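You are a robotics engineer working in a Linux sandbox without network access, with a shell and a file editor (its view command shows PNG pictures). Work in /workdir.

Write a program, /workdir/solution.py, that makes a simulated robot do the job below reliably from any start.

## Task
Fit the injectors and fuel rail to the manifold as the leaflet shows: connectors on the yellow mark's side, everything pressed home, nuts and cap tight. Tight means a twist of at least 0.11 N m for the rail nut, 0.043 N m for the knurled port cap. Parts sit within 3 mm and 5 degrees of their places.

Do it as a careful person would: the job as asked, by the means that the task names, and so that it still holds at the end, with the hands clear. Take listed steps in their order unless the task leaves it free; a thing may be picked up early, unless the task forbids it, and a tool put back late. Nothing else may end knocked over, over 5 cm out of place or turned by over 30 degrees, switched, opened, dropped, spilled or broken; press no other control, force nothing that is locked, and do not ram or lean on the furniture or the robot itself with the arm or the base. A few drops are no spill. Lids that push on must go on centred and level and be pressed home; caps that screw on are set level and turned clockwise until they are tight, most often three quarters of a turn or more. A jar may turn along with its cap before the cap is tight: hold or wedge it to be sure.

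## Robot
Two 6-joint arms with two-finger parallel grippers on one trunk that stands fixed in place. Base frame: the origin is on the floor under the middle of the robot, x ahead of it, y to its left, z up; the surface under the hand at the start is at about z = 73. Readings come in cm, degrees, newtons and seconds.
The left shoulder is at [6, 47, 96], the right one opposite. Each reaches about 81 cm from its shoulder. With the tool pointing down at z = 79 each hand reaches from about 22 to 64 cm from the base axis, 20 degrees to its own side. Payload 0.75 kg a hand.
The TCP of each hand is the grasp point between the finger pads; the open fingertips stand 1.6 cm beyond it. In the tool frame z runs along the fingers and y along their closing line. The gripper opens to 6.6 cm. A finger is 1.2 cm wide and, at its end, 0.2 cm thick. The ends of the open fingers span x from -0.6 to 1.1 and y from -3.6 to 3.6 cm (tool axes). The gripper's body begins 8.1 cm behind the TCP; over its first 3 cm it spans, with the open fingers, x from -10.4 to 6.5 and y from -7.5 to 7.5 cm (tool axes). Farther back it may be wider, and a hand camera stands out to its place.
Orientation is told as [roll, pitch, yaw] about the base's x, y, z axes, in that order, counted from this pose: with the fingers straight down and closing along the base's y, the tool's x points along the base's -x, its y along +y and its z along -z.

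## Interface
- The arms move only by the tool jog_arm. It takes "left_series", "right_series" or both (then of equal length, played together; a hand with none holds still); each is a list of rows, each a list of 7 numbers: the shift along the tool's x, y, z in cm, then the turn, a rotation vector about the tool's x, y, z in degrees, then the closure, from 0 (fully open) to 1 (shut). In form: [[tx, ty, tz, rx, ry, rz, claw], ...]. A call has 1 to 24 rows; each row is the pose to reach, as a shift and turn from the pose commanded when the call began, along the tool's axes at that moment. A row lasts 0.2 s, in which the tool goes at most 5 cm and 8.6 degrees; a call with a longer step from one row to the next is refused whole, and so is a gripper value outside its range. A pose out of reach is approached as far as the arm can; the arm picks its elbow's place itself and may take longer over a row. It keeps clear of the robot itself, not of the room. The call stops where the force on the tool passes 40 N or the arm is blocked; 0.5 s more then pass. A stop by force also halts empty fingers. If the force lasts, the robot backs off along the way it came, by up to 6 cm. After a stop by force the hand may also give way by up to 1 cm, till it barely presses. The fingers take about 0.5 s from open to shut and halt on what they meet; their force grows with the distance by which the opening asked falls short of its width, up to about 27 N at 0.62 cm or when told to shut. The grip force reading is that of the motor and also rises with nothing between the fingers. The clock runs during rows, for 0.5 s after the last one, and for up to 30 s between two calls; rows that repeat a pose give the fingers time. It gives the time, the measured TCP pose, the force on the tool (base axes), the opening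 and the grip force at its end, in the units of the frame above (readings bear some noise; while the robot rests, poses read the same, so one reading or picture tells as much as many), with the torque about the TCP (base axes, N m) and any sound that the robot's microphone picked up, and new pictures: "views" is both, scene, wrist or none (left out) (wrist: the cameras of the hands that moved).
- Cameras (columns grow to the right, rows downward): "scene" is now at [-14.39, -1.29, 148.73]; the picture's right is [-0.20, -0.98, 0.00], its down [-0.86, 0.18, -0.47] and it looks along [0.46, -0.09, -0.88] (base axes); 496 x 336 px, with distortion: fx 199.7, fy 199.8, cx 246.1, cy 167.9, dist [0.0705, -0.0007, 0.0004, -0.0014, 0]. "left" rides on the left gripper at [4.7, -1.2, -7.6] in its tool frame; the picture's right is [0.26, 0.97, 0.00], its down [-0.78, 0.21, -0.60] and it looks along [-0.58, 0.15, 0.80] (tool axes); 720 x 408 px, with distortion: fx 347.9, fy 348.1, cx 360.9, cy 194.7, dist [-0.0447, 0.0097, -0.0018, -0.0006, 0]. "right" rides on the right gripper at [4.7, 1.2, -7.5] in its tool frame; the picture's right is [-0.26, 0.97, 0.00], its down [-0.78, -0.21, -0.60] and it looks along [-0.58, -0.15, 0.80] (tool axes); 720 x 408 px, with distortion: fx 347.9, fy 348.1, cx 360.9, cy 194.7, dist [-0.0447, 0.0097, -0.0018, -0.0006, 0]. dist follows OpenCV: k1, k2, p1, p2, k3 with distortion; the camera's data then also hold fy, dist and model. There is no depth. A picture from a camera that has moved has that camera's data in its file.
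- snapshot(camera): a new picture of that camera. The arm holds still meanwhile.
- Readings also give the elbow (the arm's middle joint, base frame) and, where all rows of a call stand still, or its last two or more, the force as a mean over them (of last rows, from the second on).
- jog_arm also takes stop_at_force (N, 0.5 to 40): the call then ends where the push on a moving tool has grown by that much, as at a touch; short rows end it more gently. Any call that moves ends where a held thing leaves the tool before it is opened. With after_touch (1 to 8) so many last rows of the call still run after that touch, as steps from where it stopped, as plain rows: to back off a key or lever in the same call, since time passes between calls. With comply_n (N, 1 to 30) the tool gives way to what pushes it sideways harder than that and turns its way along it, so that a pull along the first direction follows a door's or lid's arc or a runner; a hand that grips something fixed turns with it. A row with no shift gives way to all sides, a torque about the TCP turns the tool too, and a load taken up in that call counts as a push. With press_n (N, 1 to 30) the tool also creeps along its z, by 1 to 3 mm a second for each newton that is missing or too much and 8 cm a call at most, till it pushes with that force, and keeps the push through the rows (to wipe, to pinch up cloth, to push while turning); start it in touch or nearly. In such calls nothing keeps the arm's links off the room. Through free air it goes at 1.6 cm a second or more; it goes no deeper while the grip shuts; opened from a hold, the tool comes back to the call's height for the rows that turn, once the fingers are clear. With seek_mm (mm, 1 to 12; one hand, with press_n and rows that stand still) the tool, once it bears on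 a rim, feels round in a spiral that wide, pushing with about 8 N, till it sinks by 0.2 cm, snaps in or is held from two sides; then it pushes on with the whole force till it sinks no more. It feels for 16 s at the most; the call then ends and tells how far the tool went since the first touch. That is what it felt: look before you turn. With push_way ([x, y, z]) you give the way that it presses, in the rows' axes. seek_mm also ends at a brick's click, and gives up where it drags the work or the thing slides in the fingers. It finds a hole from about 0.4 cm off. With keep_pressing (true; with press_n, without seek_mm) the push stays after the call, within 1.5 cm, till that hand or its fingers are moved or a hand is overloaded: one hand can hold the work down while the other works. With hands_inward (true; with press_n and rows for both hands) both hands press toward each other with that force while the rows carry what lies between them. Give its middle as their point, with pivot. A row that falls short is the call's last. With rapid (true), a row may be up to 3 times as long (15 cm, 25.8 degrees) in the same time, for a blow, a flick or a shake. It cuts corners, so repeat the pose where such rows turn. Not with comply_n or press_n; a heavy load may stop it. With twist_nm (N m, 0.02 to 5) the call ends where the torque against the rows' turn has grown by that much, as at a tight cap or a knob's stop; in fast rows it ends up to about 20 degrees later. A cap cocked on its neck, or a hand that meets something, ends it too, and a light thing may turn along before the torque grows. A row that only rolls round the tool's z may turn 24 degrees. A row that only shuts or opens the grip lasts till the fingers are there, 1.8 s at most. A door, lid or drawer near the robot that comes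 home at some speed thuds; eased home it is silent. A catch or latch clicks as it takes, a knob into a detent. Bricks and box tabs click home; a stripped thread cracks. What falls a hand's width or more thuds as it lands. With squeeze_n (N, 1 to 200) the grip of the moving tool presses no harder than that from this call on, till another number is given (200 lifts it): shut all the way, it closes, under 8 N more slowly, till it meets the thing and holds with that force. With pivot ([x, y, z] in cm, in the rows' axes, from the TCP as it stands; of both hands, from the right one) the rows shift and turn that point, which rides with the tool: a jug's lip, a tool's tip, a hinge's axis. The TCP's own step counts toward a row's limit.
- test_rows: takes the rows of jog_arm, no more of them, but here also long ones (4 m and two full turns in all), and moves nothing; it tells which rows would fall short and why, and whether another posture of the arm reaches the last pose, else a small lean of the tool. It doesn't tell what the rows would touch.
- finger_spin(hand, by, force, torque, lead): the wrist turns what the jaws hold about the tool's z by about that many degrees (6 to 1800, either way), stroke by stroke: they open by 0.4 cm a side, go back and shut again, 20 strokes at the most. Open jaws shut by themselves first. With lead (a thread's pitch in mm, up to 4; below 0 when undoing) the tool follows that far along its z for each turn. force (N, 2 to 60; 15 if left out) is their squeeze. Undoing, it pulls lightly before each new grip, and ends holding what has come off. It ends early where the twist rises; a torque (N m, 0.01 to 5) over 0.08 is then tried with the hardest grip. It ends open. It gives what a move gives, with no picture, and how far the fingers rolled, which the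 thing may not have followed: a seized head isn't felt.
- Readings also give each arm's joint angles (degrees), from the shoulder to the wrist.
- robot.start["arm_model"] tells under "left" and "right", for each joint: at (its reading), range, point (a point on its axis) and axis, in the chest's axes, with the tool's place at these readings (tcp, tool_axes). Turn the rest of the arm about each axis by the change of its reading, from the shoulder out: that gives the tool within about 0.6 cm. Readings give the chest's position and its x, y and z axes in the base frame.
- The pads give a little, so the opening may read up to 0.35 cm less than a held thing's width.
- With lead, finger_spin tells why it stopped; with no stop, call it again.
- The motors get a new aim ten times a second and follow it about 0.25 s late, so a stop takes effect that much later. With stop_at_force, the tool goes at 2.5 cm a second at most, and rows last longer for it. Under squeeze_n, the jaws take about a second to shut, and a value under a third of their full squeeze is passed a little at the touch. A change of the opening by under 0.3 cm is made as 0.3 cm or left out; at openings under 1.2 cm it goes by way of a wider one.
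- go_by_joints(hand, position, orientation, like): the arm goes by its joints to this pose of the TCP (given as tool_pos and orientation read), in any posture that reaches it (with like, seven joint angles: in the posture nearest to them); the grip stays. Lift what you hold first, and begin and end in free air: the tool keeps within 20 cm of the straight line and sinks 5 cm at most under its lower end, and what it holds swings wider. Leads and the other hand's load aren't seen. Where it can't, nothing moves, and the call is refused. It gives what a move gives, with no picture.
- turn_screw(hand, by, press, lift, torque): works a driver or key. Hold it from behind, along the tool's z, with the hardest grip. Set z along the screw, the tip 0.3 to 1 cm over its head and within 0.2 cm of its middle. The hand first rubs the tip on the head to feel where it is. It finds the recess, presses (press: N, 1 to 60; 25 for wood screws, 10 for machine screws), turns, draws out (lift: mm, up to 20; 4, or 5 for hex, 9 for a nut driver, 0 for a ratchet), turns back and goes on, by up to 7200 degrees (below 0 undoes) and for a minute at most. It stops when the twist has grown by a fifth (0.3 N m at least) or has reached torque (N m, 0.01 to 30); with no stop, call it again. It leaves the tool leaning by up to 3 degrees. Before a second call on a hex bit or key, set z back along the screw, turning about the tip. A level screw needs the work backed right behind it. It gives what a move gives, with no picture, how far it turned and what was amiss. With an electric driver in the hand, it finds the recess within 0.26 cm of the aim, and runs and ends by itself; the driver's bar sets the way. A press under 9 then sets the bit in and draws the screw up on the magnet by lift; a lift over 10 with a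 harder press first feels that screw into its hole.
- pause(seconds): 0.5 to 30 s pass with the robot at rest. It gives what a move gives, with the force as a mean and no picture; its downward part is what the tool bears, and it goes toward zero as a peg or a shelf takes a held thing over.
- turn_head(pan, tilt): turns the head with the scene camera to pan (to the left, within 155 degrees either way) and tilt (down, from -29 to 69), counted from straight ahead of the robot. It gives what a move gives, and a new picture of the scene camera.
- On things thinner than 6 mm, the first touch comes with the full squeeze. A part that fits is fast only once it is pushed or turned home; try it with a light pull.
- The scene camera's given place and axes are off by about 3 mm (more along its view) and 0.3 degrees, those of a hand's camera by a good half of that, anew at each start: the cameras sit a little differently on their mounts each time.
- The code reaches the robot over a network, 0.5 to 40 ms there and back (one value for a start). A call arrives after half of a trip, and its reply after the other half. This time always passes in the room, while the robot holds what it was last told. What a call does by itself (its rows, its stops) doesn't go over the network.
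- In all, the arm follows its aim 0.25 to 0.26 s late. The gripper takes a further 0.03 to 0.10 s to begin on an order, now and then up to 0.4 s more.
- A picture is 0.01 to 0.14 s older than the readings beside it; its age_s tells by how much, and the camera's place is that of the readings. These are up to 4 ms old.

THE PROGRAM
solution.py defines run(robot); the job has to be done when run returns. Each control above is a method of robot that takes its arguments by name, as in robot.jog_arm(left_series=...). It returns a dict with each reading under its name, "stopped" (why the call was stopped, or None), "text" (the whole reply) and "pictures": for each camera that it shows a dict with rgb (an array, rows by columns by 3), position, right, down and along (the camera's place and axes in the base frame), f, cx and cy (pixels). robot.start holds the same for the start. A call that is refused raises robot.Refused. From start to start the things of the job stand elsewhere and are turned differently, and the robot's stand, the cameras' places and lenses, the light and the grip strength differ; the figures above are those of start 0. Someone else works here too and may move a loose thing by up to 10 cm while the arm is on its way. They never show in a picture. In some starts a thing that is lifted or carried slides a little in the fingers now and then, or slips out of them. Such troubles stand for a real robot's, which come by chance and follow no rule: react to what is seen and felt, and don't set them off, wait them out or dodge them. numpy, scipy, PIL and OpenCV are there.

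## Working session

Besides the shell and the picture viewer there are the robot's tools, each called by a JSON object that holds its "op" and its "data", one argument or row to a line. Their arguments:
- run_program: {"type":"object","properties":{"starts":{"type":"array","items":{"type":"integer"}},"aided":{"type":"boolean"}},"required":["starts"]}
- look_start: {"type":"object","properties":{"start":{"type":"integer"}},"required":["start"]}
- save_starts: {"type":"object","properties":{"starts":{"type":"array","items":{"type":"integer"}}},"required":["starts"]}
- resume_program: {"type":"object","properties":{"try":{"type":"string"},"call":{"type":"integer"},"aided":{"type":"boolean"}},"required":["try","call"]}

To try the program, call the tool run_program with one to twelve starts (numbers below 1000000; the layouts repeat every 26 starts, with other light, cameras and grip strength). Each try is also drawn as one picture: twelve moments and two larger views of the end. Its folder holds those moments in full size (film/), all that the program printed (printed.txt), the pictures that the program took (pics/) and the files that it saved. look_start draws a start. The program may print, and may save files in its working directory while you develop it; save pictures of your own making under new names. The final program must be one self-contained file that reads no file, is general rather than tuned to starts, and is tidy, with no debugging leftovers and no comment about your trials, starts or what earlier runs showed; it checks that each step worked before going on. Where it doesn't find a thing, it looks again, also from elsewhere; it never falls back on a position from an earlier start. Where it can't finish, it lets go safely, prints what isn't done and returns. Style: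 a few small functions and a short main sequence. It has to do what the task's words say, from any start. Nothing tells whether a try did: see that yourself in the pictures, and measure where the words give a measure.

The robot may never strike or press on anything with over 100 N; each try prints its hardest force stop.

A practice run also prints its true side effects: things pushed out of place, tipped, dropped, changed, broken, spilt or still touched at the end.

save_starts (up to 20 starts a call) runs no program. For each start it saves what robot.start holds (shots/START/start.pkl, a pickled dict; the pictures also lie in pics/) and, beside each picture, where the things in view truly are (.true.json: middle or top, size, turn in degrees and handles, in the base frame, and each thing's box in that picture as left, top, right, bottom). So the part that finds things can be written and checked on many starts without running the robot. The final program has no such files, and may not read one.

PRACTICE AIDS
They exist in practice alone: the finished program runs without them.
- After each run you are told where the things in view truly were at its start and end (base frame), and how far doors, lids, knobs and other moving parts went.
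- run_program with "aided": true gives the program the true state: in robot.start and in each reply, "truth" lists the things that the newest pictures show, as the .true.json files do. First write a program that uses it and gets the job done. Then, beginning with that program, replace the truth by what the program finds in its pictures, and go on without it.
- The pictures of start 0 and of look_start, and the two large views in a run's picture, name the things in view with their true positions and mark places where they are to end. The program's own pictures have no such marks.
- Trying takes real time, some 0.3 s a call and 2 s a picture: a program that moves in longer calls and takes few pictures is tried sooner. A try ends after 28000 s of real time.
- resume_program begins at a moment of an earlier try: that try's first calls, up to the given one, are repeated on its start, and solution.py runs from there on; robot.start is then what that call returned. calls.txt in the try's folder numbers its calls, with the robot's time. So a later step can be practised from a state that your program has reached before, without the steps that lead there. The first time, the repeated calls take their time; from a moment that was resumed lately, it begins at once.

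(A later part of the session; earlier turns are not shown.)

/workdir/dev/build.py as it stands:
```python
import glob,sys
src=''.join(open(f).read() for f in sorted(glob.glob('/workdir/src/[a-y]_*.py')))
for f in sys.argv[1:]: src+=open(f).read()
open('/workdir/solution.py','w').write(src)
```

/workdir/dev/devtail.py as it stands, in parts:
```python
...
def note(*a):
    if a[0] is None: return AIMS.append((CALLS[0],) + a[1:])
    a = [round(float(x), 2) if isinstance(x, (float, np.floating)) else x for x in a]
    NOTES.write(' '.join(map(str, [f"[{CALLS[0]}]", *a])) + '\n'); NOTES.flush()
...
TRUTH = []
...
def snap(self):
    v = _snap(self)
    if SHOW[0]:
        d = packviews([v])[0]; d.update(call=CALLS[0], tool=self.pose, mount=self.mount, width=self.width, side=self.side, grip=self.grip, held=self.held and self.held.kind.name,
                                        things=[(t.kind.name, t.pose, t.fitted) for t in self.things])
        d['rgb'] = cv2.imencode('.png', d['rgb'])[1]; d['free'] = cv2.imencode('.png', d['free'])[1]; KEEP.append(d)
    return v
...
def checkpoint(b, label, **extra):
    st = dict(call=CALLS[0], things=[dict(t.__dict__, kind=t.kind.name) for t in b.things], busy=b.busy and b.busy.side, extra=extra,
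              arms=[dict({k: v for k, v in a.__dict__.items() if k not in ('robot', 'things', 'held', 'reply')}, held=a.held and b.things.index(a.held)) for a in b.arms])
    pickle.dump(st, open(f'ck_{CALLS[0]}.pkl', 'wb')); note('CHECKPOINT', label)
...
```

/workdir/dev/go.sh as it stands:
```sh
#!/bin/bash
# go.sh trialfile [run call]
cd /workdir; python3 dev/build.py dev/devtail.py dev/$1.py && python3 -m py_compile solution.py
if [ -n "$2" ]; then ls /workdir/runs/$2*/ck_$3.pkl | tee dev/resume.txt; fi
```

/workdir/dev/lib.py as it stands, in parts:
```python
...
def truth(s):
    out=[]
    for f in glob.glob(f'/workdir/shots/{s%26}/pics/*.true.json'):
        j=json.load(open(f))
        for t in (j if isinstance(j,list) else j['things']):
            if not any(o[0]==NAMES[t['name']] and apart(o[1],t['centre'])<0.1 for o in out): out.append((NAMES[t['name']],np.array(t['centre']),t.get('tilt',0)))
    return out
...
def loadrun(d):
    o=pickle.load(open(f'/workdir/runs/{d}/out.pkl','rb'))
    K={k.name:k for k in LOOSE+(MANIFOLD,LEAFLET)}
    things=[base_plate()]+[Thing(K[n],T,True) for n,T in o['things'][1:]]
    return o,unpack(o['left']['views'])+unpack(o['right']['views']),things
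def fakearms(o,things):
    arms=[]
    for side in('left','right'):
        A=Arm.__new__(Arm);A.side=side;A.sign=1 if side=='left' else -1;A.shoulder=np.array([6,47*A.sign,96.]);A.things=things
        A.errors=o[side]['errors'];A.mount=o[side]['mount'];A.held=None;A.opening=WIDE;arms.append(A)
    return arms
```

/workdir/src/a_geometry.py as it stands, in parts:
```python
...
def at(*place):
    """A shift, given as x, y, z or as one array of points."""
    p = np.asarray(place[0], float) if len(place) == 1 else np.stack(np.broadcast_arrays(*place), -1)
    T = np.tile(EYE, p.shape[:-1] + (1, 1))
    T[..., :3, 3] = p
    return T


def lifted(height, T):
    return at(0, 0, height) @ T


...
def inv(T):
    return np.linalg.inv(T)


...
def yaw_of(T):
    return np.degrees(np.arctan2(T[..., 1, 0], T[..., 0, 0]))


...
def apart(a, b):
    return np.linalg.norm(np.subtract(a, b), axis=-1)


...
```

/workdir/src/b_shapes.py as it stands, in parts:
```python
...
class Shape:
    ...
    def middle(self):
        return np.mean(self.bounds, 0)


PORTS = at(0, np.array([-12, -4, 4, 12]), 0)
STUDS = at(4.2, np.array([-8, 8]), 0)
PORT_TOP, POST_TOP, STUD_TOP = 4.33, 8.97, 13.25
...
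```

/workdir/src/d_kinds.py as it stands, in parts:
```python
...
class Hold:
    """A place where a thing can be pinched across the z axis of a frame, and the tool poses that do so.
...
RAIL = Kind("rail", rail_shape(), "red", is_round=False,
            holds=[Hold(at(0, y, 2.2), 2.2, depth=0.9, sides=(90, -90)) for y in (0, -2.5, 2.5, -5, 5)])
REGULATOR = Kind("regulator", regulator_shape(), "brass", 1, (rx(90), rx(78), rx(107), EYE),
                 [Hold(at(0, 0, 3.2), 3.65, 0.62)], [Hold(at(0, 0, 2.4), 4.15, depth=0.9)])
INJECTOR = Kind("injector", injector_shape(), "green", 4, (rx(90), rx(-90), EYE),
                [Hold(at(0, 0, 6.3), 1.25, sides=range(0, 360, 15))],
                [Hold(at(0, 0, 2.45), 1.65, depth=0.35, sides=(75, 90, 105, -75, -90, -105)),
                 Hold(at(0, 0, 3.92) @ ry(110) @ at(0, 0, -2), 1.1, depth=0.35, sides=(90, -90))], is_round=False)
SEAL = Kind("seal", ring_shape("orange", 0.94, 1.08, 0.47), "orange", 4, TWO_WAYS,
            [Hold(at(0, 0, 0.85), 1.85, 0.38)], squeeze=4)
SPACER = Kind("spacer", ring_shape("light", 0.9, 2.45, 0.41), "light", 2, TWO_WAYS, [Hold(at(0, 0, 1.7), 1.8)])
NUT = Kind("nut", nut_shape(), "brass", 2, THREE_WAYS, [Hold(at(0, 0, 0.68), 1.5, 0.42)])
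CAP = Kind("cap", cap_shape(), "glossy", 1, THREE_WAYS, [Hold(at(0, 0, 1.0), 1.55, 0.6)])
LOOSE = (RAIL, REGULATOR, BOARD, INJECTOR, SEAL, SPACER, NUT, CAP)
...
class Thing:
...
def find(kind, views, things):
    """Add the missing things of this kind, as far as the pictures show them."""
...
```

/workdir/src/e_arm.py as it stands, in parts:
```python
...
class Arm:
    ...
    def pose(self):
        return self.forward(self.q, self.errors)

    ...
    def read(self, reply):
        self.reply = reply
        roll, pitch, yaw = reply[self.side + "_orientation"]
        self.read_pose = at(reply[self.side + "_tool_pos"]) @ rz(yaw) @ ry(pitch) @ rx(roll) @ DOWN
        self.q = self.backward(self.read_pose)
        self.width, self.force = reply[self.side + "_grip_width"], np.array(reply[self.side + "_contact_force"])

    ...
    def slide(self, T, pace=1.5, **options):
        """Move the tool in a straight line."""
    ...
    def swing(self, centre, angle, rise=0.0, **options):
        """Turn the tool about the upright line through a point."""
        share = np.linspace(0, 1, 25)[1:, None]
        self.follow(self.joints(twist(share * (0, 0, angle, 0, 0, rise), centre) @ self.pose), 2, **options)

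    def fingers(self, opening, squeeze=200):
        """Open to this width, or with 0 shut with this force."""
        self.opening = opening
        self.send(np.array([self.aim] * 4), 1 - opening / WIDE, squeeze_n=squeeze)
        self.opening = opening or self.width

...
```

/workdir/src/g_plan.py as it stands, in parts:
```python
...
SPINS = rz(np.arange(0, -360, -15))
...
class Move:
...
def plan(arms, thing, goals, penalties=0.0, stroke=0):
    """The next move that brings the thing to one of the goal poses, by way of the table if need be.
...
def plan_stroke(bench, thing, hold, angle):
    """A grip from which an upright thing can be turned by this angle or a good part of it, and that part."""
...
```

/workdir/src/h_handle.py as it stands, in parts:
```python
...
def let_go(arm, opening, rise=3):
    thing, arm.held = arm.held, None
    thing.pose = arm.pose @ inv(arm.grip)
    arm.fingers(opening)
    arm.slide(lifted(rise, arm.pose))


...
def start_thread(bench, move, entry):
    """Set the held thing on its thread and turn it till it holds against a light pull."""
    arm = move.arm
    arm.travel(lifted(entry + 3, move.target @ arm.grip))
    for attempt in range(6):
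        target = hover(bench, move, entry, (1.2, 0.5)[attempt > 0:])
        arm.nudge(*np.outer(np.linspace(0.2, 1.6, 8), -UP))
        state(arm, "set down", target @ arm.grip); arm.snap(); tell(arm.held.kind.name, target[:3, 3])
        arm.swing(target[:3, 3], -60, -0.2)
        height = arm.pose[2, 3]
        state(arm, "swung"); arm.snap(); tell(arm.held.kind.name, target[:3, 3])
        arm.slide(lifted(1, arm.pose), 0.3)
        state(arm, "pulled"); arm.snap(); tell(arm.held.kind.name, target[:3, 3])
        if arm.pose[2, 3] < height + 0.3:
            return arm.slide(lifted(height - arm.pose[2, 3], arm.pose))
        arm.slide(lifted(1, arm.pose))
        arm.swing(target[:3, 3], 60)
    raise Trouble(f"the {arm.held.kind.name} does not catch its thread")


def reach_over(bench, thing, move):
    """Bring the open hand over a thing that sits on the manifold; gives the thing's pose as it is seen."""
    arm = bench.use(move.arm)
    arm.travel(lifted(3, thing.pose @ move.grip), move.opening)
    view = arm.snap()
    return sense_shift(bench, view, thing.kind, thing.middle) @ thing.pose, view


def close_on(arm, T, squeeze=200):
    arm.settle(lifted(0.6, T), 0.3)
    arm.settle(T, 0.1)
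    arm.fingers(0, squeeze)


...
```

```bash
cd /workdir && grep -v -E "hover|\] settle \[[0-9. ]*\]" runs/027_start0/notes.txt | cut -c1-170 | head -100
```

```text
[1405] inspect cap 0.58 [ 40.17 -15.02  72.96] 0.72
[1405] plan cap right relay cost 0.0 3.18 pitch 15.0 top True hold 0
[1414] shut 1.5 27.2 [-0.   -0.07  0.  ] [ 0.05  0.03 -0.04]
[1419] in hand 0.75 [ 0.02 -0.01  0.  ] [-0.67  0.63  0.01]
[1428] inspect cap 0.65 [32.19 -3.17 72.94] 0.25
[1428] plan cap left direct cost 0.03 0.17 pitch 22.5 top True hold 0
[1437] shut 1.5 26.9 [ 0.12 -0.05  0.13] [ 0.15  0.05 -0.24]
[1439] CHECKPOINT cap over
[1440] in hand 0.75 [-0.1   0.    0.08] [-0.58 -1.42 -0.03]
[1440] manifold 0.78 [0.04 0.05 0.1 ] [-0.    0.14 -0.05]
[1440]    truth port cap [46.4, 9.4, 90.5] [89.7, 91.2] tilt 0 yaw -81.0 mine [46.76  9.69 90.28] 1.21 -74.87
[1443] in hand 0.73 [-0.01 -0.01  0.06] [-0.28  0.22 -0.01]
[1443] manifold 0.71 [0.03 0.   0.2 ] [-0.01  0.22 -0.02]
[1443]    truth port cap [46.5, 9.2, 88.3] [87.5, 89.1] tilt 2 yaw -81.0 mine [46.88  9.53 88.23] 0.17 -75.22
[1452] OFF (0, 0) down [0.01 0.02 0.09] 10.0 ([46.6, 9.3, 86.6], [85.8, 87.3], 1, -81.0)
[1454]    swung ([46.6, 9.3, 86.6], [85.8, 87.3], 1, -142.0)
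[1456]    pulled 0.07 -22.0 ([46.6, 9.3, 86.6], [85.8, 87.3], 0, -142.0)
[1460]    undone 1.51 ([46.5, 9.2, 88.9], [88.2, 89.7], 1, -51.0)
[1462] in hand 0.71 [-0.01  0.01  0.04] [-0.   -0.31  0.02]
[1462] manifold 0.75 [ 0.   -0.01  0.13] [-0.01  0.17  0.01]
[1462]    truth port cap [46.4, 9.3, 88.8] [88.0, 89.5] tilt 1 yaw -81.0 mine [46.75  9.57 88.72] 0.29 -74.97
[1464] in hand 0.68 [-0.    0.    0.02] [-0.05 -0.1   0.  ]
[1464] manifold 0.69 [0.02 0.   0.18] [-0.01  0.21 -0.  ]
[1464]    truth port cap [46.6, 9.3, 88.6] [87.8, 89.3] tilt 1 yaw -81.0 mine [46.93  9.55 88.55] 0.06 -74.8
[1471] OFF (0.1, 0) down [ 0.13 -0.11  0.63] 13.7 ([46.7, 9.2, 87.0], [86.2, 87.8], 3, -80.0)
[1473]    swung ([46.6, 9.3, 86.6], [85.8, 87.3], 1, -139.0)
[1475]    pulled 0.03 -18.3 ([46.6, 9.3, 86.6], [85.8, 87.3], 1, -139.0)
[1479]    undone 1.51 ([46.4, 9.3, 89.3], [88.5, 90.1], 1, -49.0)
[1481] in hand 0.68 [ 0.04 -0.01  0.03] [ 0.37 -1.07 -0.01]
[1481] manifold 0.76 [0.02 0.   0.14] [-0.01  0.19  0.05]
[1481]    truth port cap [46.5, 9.4, 88.9] [88.1, 89.6] tilt 1 yaw -79.0 mine [46.87  9.63 88.86] 1.09 -74.73
[1484] in hand 0.73 [-0.    0.    0.01] [-0.01  0.    0.01]
[1484] manifold 0.72 [0.03 0.05 0.11] [-0.03  0.15  0.02]
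[1484]    truth port cap [46.5, 9.2, 88.6] [87.8, 89.3] tilt 1 yaw -79.0 mine [46.85  9.51 88.56] 0.24 -75.11
[1496] OFF (-0.1, 0) down [ 0.01 -0.03  0.3 ] 9.6 ([46.6, 9.3, 86.6], [85.8, 87.3], 0, -79.0)
[1498]    swung ([46.6, 9.3, 86.6], [85.8, 87.3], 0, -139.0)
[1500]    pulled 0.01 -10.6 ([46.6, 9.3, 86.6], [85.8, 87.3], 1, -139.0)
[1504]    undone 1.5 ([46.2, 9.2, 89.0], [88.3, 89.8], 1, -50.0)
[1506] in hand 0.73 [ 0.    0.   -0.02] [ 0.33 -0.79  0.03]
[1506] manifold 0.73 [0.03 0.05 0.14] [-0.04  0.15  0.03]
[1506]    truth port cap [46.6, 9.4, 88.7] [87.9, 89.4] tilt 0 yaw -78.0 mine [46.91  9.65 88.66] 0.76 -74.49
[1508] in hand 0.74 [ 0.01  0.   -0.  ] [ 0.25 -0.4   0.01]
[1508] manifold 0.72 [0.02 0.03 0.12] [0.02 0.14 0.05]
[1508]    truth port cap [46.6, 9.3, 88.6] [87.9, 89.4] tilt 1 yaw -79.0 mine [46.91  9.51 88.62] 0.52 -75.02
[1516] OFF (0, 0.1) down [0.01 0.01 0.26] 11.6 ([46.6, 9.3, 86.6], [85.8, 87.3], 0, -78.0)
[1518]    swung ([46.6, 9.3, 86.6], [85.8, 87.3], 0, -138.0)
[1520]    pulled 0.02 -15.4 ([46.6, 9.3, 86.6], [85.8, 87.3], 0, -139.0)
[1524]    undone 1.5 ([46.3, 9.3, 88.9], [88.2, 89.7], 0, -49.0)
[1526] in hand 0.77 [-0.03 -0.   -0.01] [ 0.13 -0.15 -0.01]
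[1526] manifold 0.74 [0.02 0.05 0.1 ] [-0.02  0.1   0.  ]
[1526]    truth port cap [46.5, 9.2, 88.6] [87.9, 89.4] tilt 0 yaw -78.0 mine [46.87  9.52 88.63] 0.15 -74.54
[1528] in hand 0.78 [ 0.01  0.01 -0.  ] [ 0.22 -0.33  0.02]
[1528] manifold 0.73 [0.01 0.05 0.1 ] [0.02 0.1  0.06]
[1528]    truth port cap [46.6, 9.2, 88.6] [87.8, 89.3] tilt 1 yaw -78.0 mine [46.91  9.51 88.59] 0.19 -75.03
[1533] OFF (0, -0.1) down [ 0.04 -0.02  0.27] 12.6 ([46.6, 9.3, 86.6], [85.8, 87.3], 0, -78.0)
[1535]    swung ([46.6, 9.3, 86.6], [85.8, 87.3], 0, -138.0)
[1537]    pulled 0.04 -17.1 ([46.6, 9.3, 86.6], [85.8, 87.3], 0, -138.0)
[1541]    undone 1.5 ([46.4, 9.3, 88.8], [88.0, 89.5], 1, -48.0)
[1543] in hand 0.77 [-0.   -0.   -0.01] [ 0.12 -0.19 -0.  ]
[1543] manifold 0.74 [0.02 0.04 0.09] [-0.    0.06 -0.04]
[1543]    truth port cap [46.5, 9.3, 88.7] [88.0, 89.5] tilt 0 yaw -78.0 mine [46.84  9.55 88.69] 0.29 -74.83
[1546] in hand 0.77 [ 0.    0.   -0.01] [0.1  0.06 0.01]
[1546] manifold 0.76 [0.01 0.05 0.14] [-0.04 -0.04  0.03]
[1546]    truth port cap [46.4, 9.3, 88.4] [87.7, 89.2] tilt 1 yaw -78.0 mine [46.76  9.6  88.4 ] 0.15 -75.05
[1551] OFF (0.2, 0) down [ 0.56 -0.26  0.93] 13.7 ([47.1, 9.1, 87.3], [86.5, 88.1], 1, -78.0)
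[1553]    swung ([46.7, 8.6, 87.3], [86.5, 88.1], 2, -138.0)
[1555]    pulled 0.7 -6.4 ([46.8, 8.7, 88.0], [87.2, 88.8], 1, -138.0)
[1557] in hand 0.78 [-0.01  0.   -0.01] [-0.    0.1   0.01]
[1557] manifold 0.75 [0.01 0.05 0.08] [-0.02 -0.11  0.04]
[1557]    truth port cap [46.4, 9.3, 88.8] [88.0, 89.5] tilt 1 yaw -78.0 mine [46.76  9.6  88.69] 0.51 -74.86
[1559] in hand 0.79 [0.   0.   0.01] [-0.02  0.05  0.  ]
[1559] manifold 0.73 [0.01 0.03 0.13] [ 0.02 -0.03 -0.01]
[1559]    truth port cap [46.5, 9.4, 88.5] [87.8, 89.3] tilt 1 yaw -78.0 mine [46.84  9.64 88.52] 0.51 -74.89
[1571] OFF (0, 0.2) down [0.02 0.02 0.23] 11.7 ([46.6, 9.3, 86.6], [85.8, 87.3], 0, -78.0)
[1573]    swung ([46.6, 9.3, 86.6], [85.8, 87.3], 0, -137.0)
[1575]    pulled 0.04 -17.9 ([46.6, 9.3, 86.6], [85.8, 87.3], 0, -138.0)
[1579]    undone 1.5 ([46.4, 9.2, 88.9], [88.2, 89.7], 1, -48.0)
[1581] in hand 0.78 [-0.01 -0.   -0.01] [ 0.05  0.06 -0.01]
[1581] manifold 0.74 [0.   0.06 0.12] [-0.   -0.06  0.01]
[1581]    truth port cap [46.4, 9.2, 88.8] [88.0, 89.5] tilt 1 yaw -78.0 mine [46.71  9.51 88.76] 0.19 -74.98
[1583] in hand 0.79 [-0. -0. -0.] [-0.    0.16 -0.  ]
[1583] manifold 0.74 [0.02 0.06 0.1 ] [-0.03  0.07  0.01]
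[1583]    truth port cap [46.4, 9.3, 88.5] [87.7, 89.3] tilt 1 yaw -78.0 mine [46.74  9.59 88.47] 0.65 -74.97
[1592] OFF (-0.2, 0) down [-0.01 -0.01  0.28] 6.1 ([46.6, 9.3, 86.6], [85.8, 87.4], 1, -77.0)
[1594]    swung ([46.6, 9.3, 86.6], [85.8, 87.3], 1, -136.0)
[1596]    pulled 0.03 -16.2 ([46.6, 9.3, 86.6], [85.8, 87.3], 0, -136.0)
[1600]    undone 1.5 ([46.4, 9.2, 89.1], [88.3, 89.9], 1, -49.0)
[1602] in hand 0.79 [-0.02  0.01 -0.01] [ 0.03 -0.16  0.01]
[1602] manifold 0.73 [0.03 0.05 0.09] [0.03 0.07 0.  ]
[1602]    truth port cap [46.6, 9.4, 88.7] [88.0, 89.5] tilt 0 yaw -77.0 mine [46.95  9.69 88.68] 0.14 -75.43
[1604] in hand 0.79 [ 0.   -0.    0.01] [-0.09  0.01 -0.  ]
[1604] manifold 0.75 [0.02 0.03 0.15] [0.01 0.01 0.01]
[1604]    truth port cap [46.5, 9.3, 88.5] [87.7, 89.3] tilt 0 yaw -77.0 mine [46.83  9.57 88.45] 0.09 -75.29
[1616] OFF (0, -0.2) down [ 0.12 -0.19  0.7 ] 14.5 ([46.7, 9.2, 87.1], [86.3, 87.9], 4, -76.0)
[1618]    swung ([46.5, 9.2, 86.8], [86.0, 87.6], 4, -136.0)
[1620]    pulled 0.87 -7.0 ([46.5, 9.1, 87.7], [86.9, 88.5], 4, -137.0)
[1621] cpu 5.87
```

```bash
cd /workdir && sed -i 's/3.77, 3.1, 8.75/3.77, 3.1, 8.8/' src/i_steps.py && python3 - <<'EOF'
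p='/workdir/src/h_handle.py';s=open(p).read()
s=s.replace("arm.slide(lifted(0.7, arm.pose), 0.3)","arm.slide(lifted(1, arm.pose), 0.3)").replace("height + 0.35:","height + 0.3:")
open(p,'w').write(s)
EOF
cat > dev/x3.py <<'EOF'


def tr(near):
    for t in TRUTH:
        if 'cap' in t['name'] and apart(t['centre'], near) < 4.5: return (t['foot_top_z'], t['tilt'], t['yaw'])


def trial(b, target, opening):
    arm = b.busy; thing = arm.held
    move = Move(arm, opening, None, arm.grip, target, True)
    start_thread(b, move, 1.0)
    let_go(arm, opening)
    thing.pose, thing.fitted = target, True
    checkpoint(b, "cap started")
    move, angle = plan_stroke(b, thing, thing.kind.holds[0], -120)
    arm, (home, _) = move.arm, reach_over(b, thing, move)
    turned = 0; stuck = 0; y0 = tr(thing.middle)[2]
    while stuck < 6 and turned < 3000:
        T = lifted(max(0.3 - 0.1 * turned / 360, 0), home @ move.grip)
        close_on(arm, T)
        arm.held, arm.grip = thing, move.grip
        out = []
        for part in range(4):
            arm.swing(home[:3, 3], -30, twist_nm=0.045)
            out.append((arm.width, arm.reply[arm.side + "_wrist_torque"] @ arm.pose[:3, 2], bool(arm.reply['stopped'])))
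        arm.held, stroke = None, -yaw_of(arm.pose @ inv(T)); turned += stroke
        arm.fingers(move.opening)
        arm.snap(); t = tr(thing.middle); d = (t[2] - y0 + 180) % 360 - 180; y0 = t[2]
        note('stroke', turned, stroke, d, t, *np.array(out).T)
        stuck += d > -stroke / 2
        arm.swing(home[:3, 3], stroke, 0.6)
EOF
dev/go.sh x3 027 1439
```

```text
/workdir/runs/027_start0/ck_1439.pkl
```

{"op": "resume_program", "data": {
  "try": "027_start0",
  "call": 1439,
  "aided": true
}}

```text
start 0: the program ran to its end; ended at 2610 s after 188 calls; force stops 0; side effects: none; picture: runs/028_start0/film.png
truly, at the start (base frame, cm): orange injector seal middle [60.0, 28.0, 73.5], turned 131.0 degrees; orange injector seal middle [43.3, 33.1, 73.5], turned -151.0 degrees; orange injector seal middle [33.9, 38.0, 73.5], turned 87.0 degrees; orange injector seal middle [36.5, 25.8, 73.5], turned 62.0 degrees; rail spacer middle [39.1, 0.3, 74.2], turned 111.0 degrees; rail spacer middle [54.2, -47.1, 74.2], turned -170.0 degrees; red fuel rail middle [31.6, -6.9, 75.3], turned -91.0 degrees; tested injector middle [55.3, 13.2, 74.1], turned 17.0 degrees; tested injector middle [33.8, 16.5, 73.9], turned 26.0 degrees; tested injector middle [67.5, 31.4, 73.9], turned 122.0 degrees; tested injector middle [62.7, 41.2, 73.9], turned -62.0 degrees; rail nut middle [60.4, -26.1, 73.5], turned -149.0 degrees; rail nut middle [49.3, -28.5, 73.5], turned 35.0 degrees; pressure regulator middle [48.0, 16.7, 75.0], turned 168.0 degrees; knurled port cap middle [39.8, -15.3, 73.8], turned 169.0 degrees; drilled board middle [53.0, 27.5, 74.2], turned -90.0 degrees
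truly, at the end (base frame, cm): rail spacer middle [50.7, -13.0, 83.3], turned 77.0 degrees; red fuel rail middle [48.6, -4.1, 84.2], turned -90.0 degrees; tested injector middle [45.5, -17.0, 79.6], turned -88.0 degrees; tested injector middle [45.5, -9.1, 79.6], turned -86.0 degrees; tested injector middle [45.5, -1.0, 79.6], turned -90.0 degrees; tested injector middle [45.5, 7.0, 79.6], turned -88.0 degrees; rail nut middle [50.7, -13.0, 85.5], turned -8.0 degrees; pressure regulator middle [46.4, -19.3, 87.7], turned -164.0 degrees; knurled port cap middle [46.6, 9.3, 86.3], turned -134.0 degrees; drilled board middle [53.0, 27.5, 74.2], turned -90.0 degrees; leaflet middle [75.9, -5.9, 86.3], turned -100.0 degrees
```

```bash
cd /workdir && grep -v -E "hover|\] settle \[[0-9. ]*\]|torque grew|in hand|manifold" runs/028_start0/notes.txt | cut -c1-170 | head -60
```

```text
[1441]    truth port cap [46.3, 9.3, 90.3] [89.5, 91.0] tilt 0 yaw -81.0 mine [46.64  9.61 90.12] 0.39 -74.79
[1444]    truth port cap [46.6, 9.3, 88.5] [87.7, 89.2] tilt 1 yaw -81.0 mine [46.95  9.53 88.42] 0.47 -75.2
[1447] set down at [ 0.08 -0.06  0.53] F [-0.8  2.2 12.9] M [ 0.29  0.26 -0.18] Mz_tool 0.09 w 1.5
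[1448]    truth port cap [46.6, 9.2, 87.0] [86.3, 87.8] tilt 2 yaw -81.0
[1449] swung at [47.46 10.11 87.48] F [-18.4  13.1  -0.1] M [-0.31 -0.08  0.11] Mz_tool 0.01 w 1.51
[1450]    truth port cap [46.6, 9.3, 86.6] [85.8, 87.4] tilt 1 yaw -140.0
[1451] pulled at [47.42 10.13 87.73] F [-20.4  12.2 -21.7] M [-0.23 -0.31  0.17] Mz_tool -0.01 w 1.53
[1452]    truth port cap [46.6, 9.3, 86.6] [85.8, 87.3] tilt 0 yaw -139.0
[1455] CHECKPOINT cap started
[1455] stroke left 0.01 0.0 8
[1467] stroke 119.77 119.77 -119.0 ([85.8, 87.3], 0, 102.0) [1.51 1.51 1.51 1.51] [-0.01 -0.06 -0.08 -0.11] [0. 0. 0. 0.]
[1479] stroke 239.84 120.07 -119.0 ([85.8, 87.3], 0, -17.0) [1.5 1.5 1.5 1.5] [-0.   -0.04  0.01 -0.05] [0. 0. 0. 0.]
[1490] stroke 359.01 119.17 -119.0 ([85.7, 87.2], 0, -136.0) [1.51 1.51 1.51 1.51] [-0.07 -0.07 -0.08 -0.04] [0. 0. 0. 0.]
[1500] stroke 479.18 120.17 -119.0 ([85.7, 87.2], 0, 105.0) [1.51 1.51 1.51 1.51] [-0.01  0.   -0.02  0.  ] [0. 0. 0. 0.]
[1512] stroke 598.55 119.37 -119.0 ([85.7, 87.2], 0, -14.0) [1.5 1.5 1.5 1.5] [-0.07 -0.03 -0.06 -0.08] [0. 0. 0. 0.]
[1522] stroke 718.22 119.67 -120.0 ([85.6, 87.1], 0, -134.0) [1.5 1.5 1.5 1.5] [-0.04 -0.03 -0.06  0.  ] [0. 0. 0. 0.]
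[1534] stroke 837.49 119.27 -119.0 ([85.6, 87.1], 0, 107.0) [1.51 1.51 1.51 1.51] [-0.06 -0.05 -0.07 -0.02] [0. 0. 0. 0.]
[1545] stroke 957.07 119.57 -119.0 ([85.6, 87.1], 0, -12.0) [1.5 1.5 1.5 1.5] [-0.05 -0.01 -0.07 -0.04] [0. 0. 0. 0.]
[1555] stroke 1076.94 119.87 -119.0 ([85.5, 87.0], 0, -131.0) [1.51 1.51 1.51 1.51] [-0.04 -0.05  0.02 -0.1 ] [0. 0. 0. 0.]
[1567] stroke 1099.51 22.57 -2.0 ([85.5, 87.0], 0, -133.0) [1.51 1.51 1.5  1.5 ] [0.08 0.09 0.1  0.13] [1. 1. 1. 1.]
[1581] stroke 1122.18 22.67 0.0 ([85.5, 87.0], 0, -133.0) [1.51 1.51 1.5  1.5 ] [0.14 0.08 0.06 0.08] [1. 1. 1. 1.]
[1592] stroke 1145.55 23.37 0.0 ([85.5, 87.0], 0, -133.0) [1.5  1.51 1.5  1.5 ] [0.13 0.09 0.13 0.12] [1. 1. 1. 1.]
[1606] stroke 1165.12 19.57 -1.0 ([85.5, 87.0], 0, -134.0) [1.5  1.51 1.51 1.5 ] [0.12 0.11 0.09 0.11] [1. 1. 1. 1.]
[1616] stroke 1185.99 20.87 1.0 ([85.5, 87.0], 0, -133.0) [1.5  1.51 1.5  1.5 ] [0.14 0.13 0.09 0.08] [1. 1. 1. 1.]
[1626] stroke 1208.96 22.97 -1.0 ([85.5, 87.0], 0, -134.0) [1.5  1.51 1.5  1.5 ] [0.1  0.08 0.14 0.11] [1. 1. 1. 1.]
[1627] cpu 1.63
```

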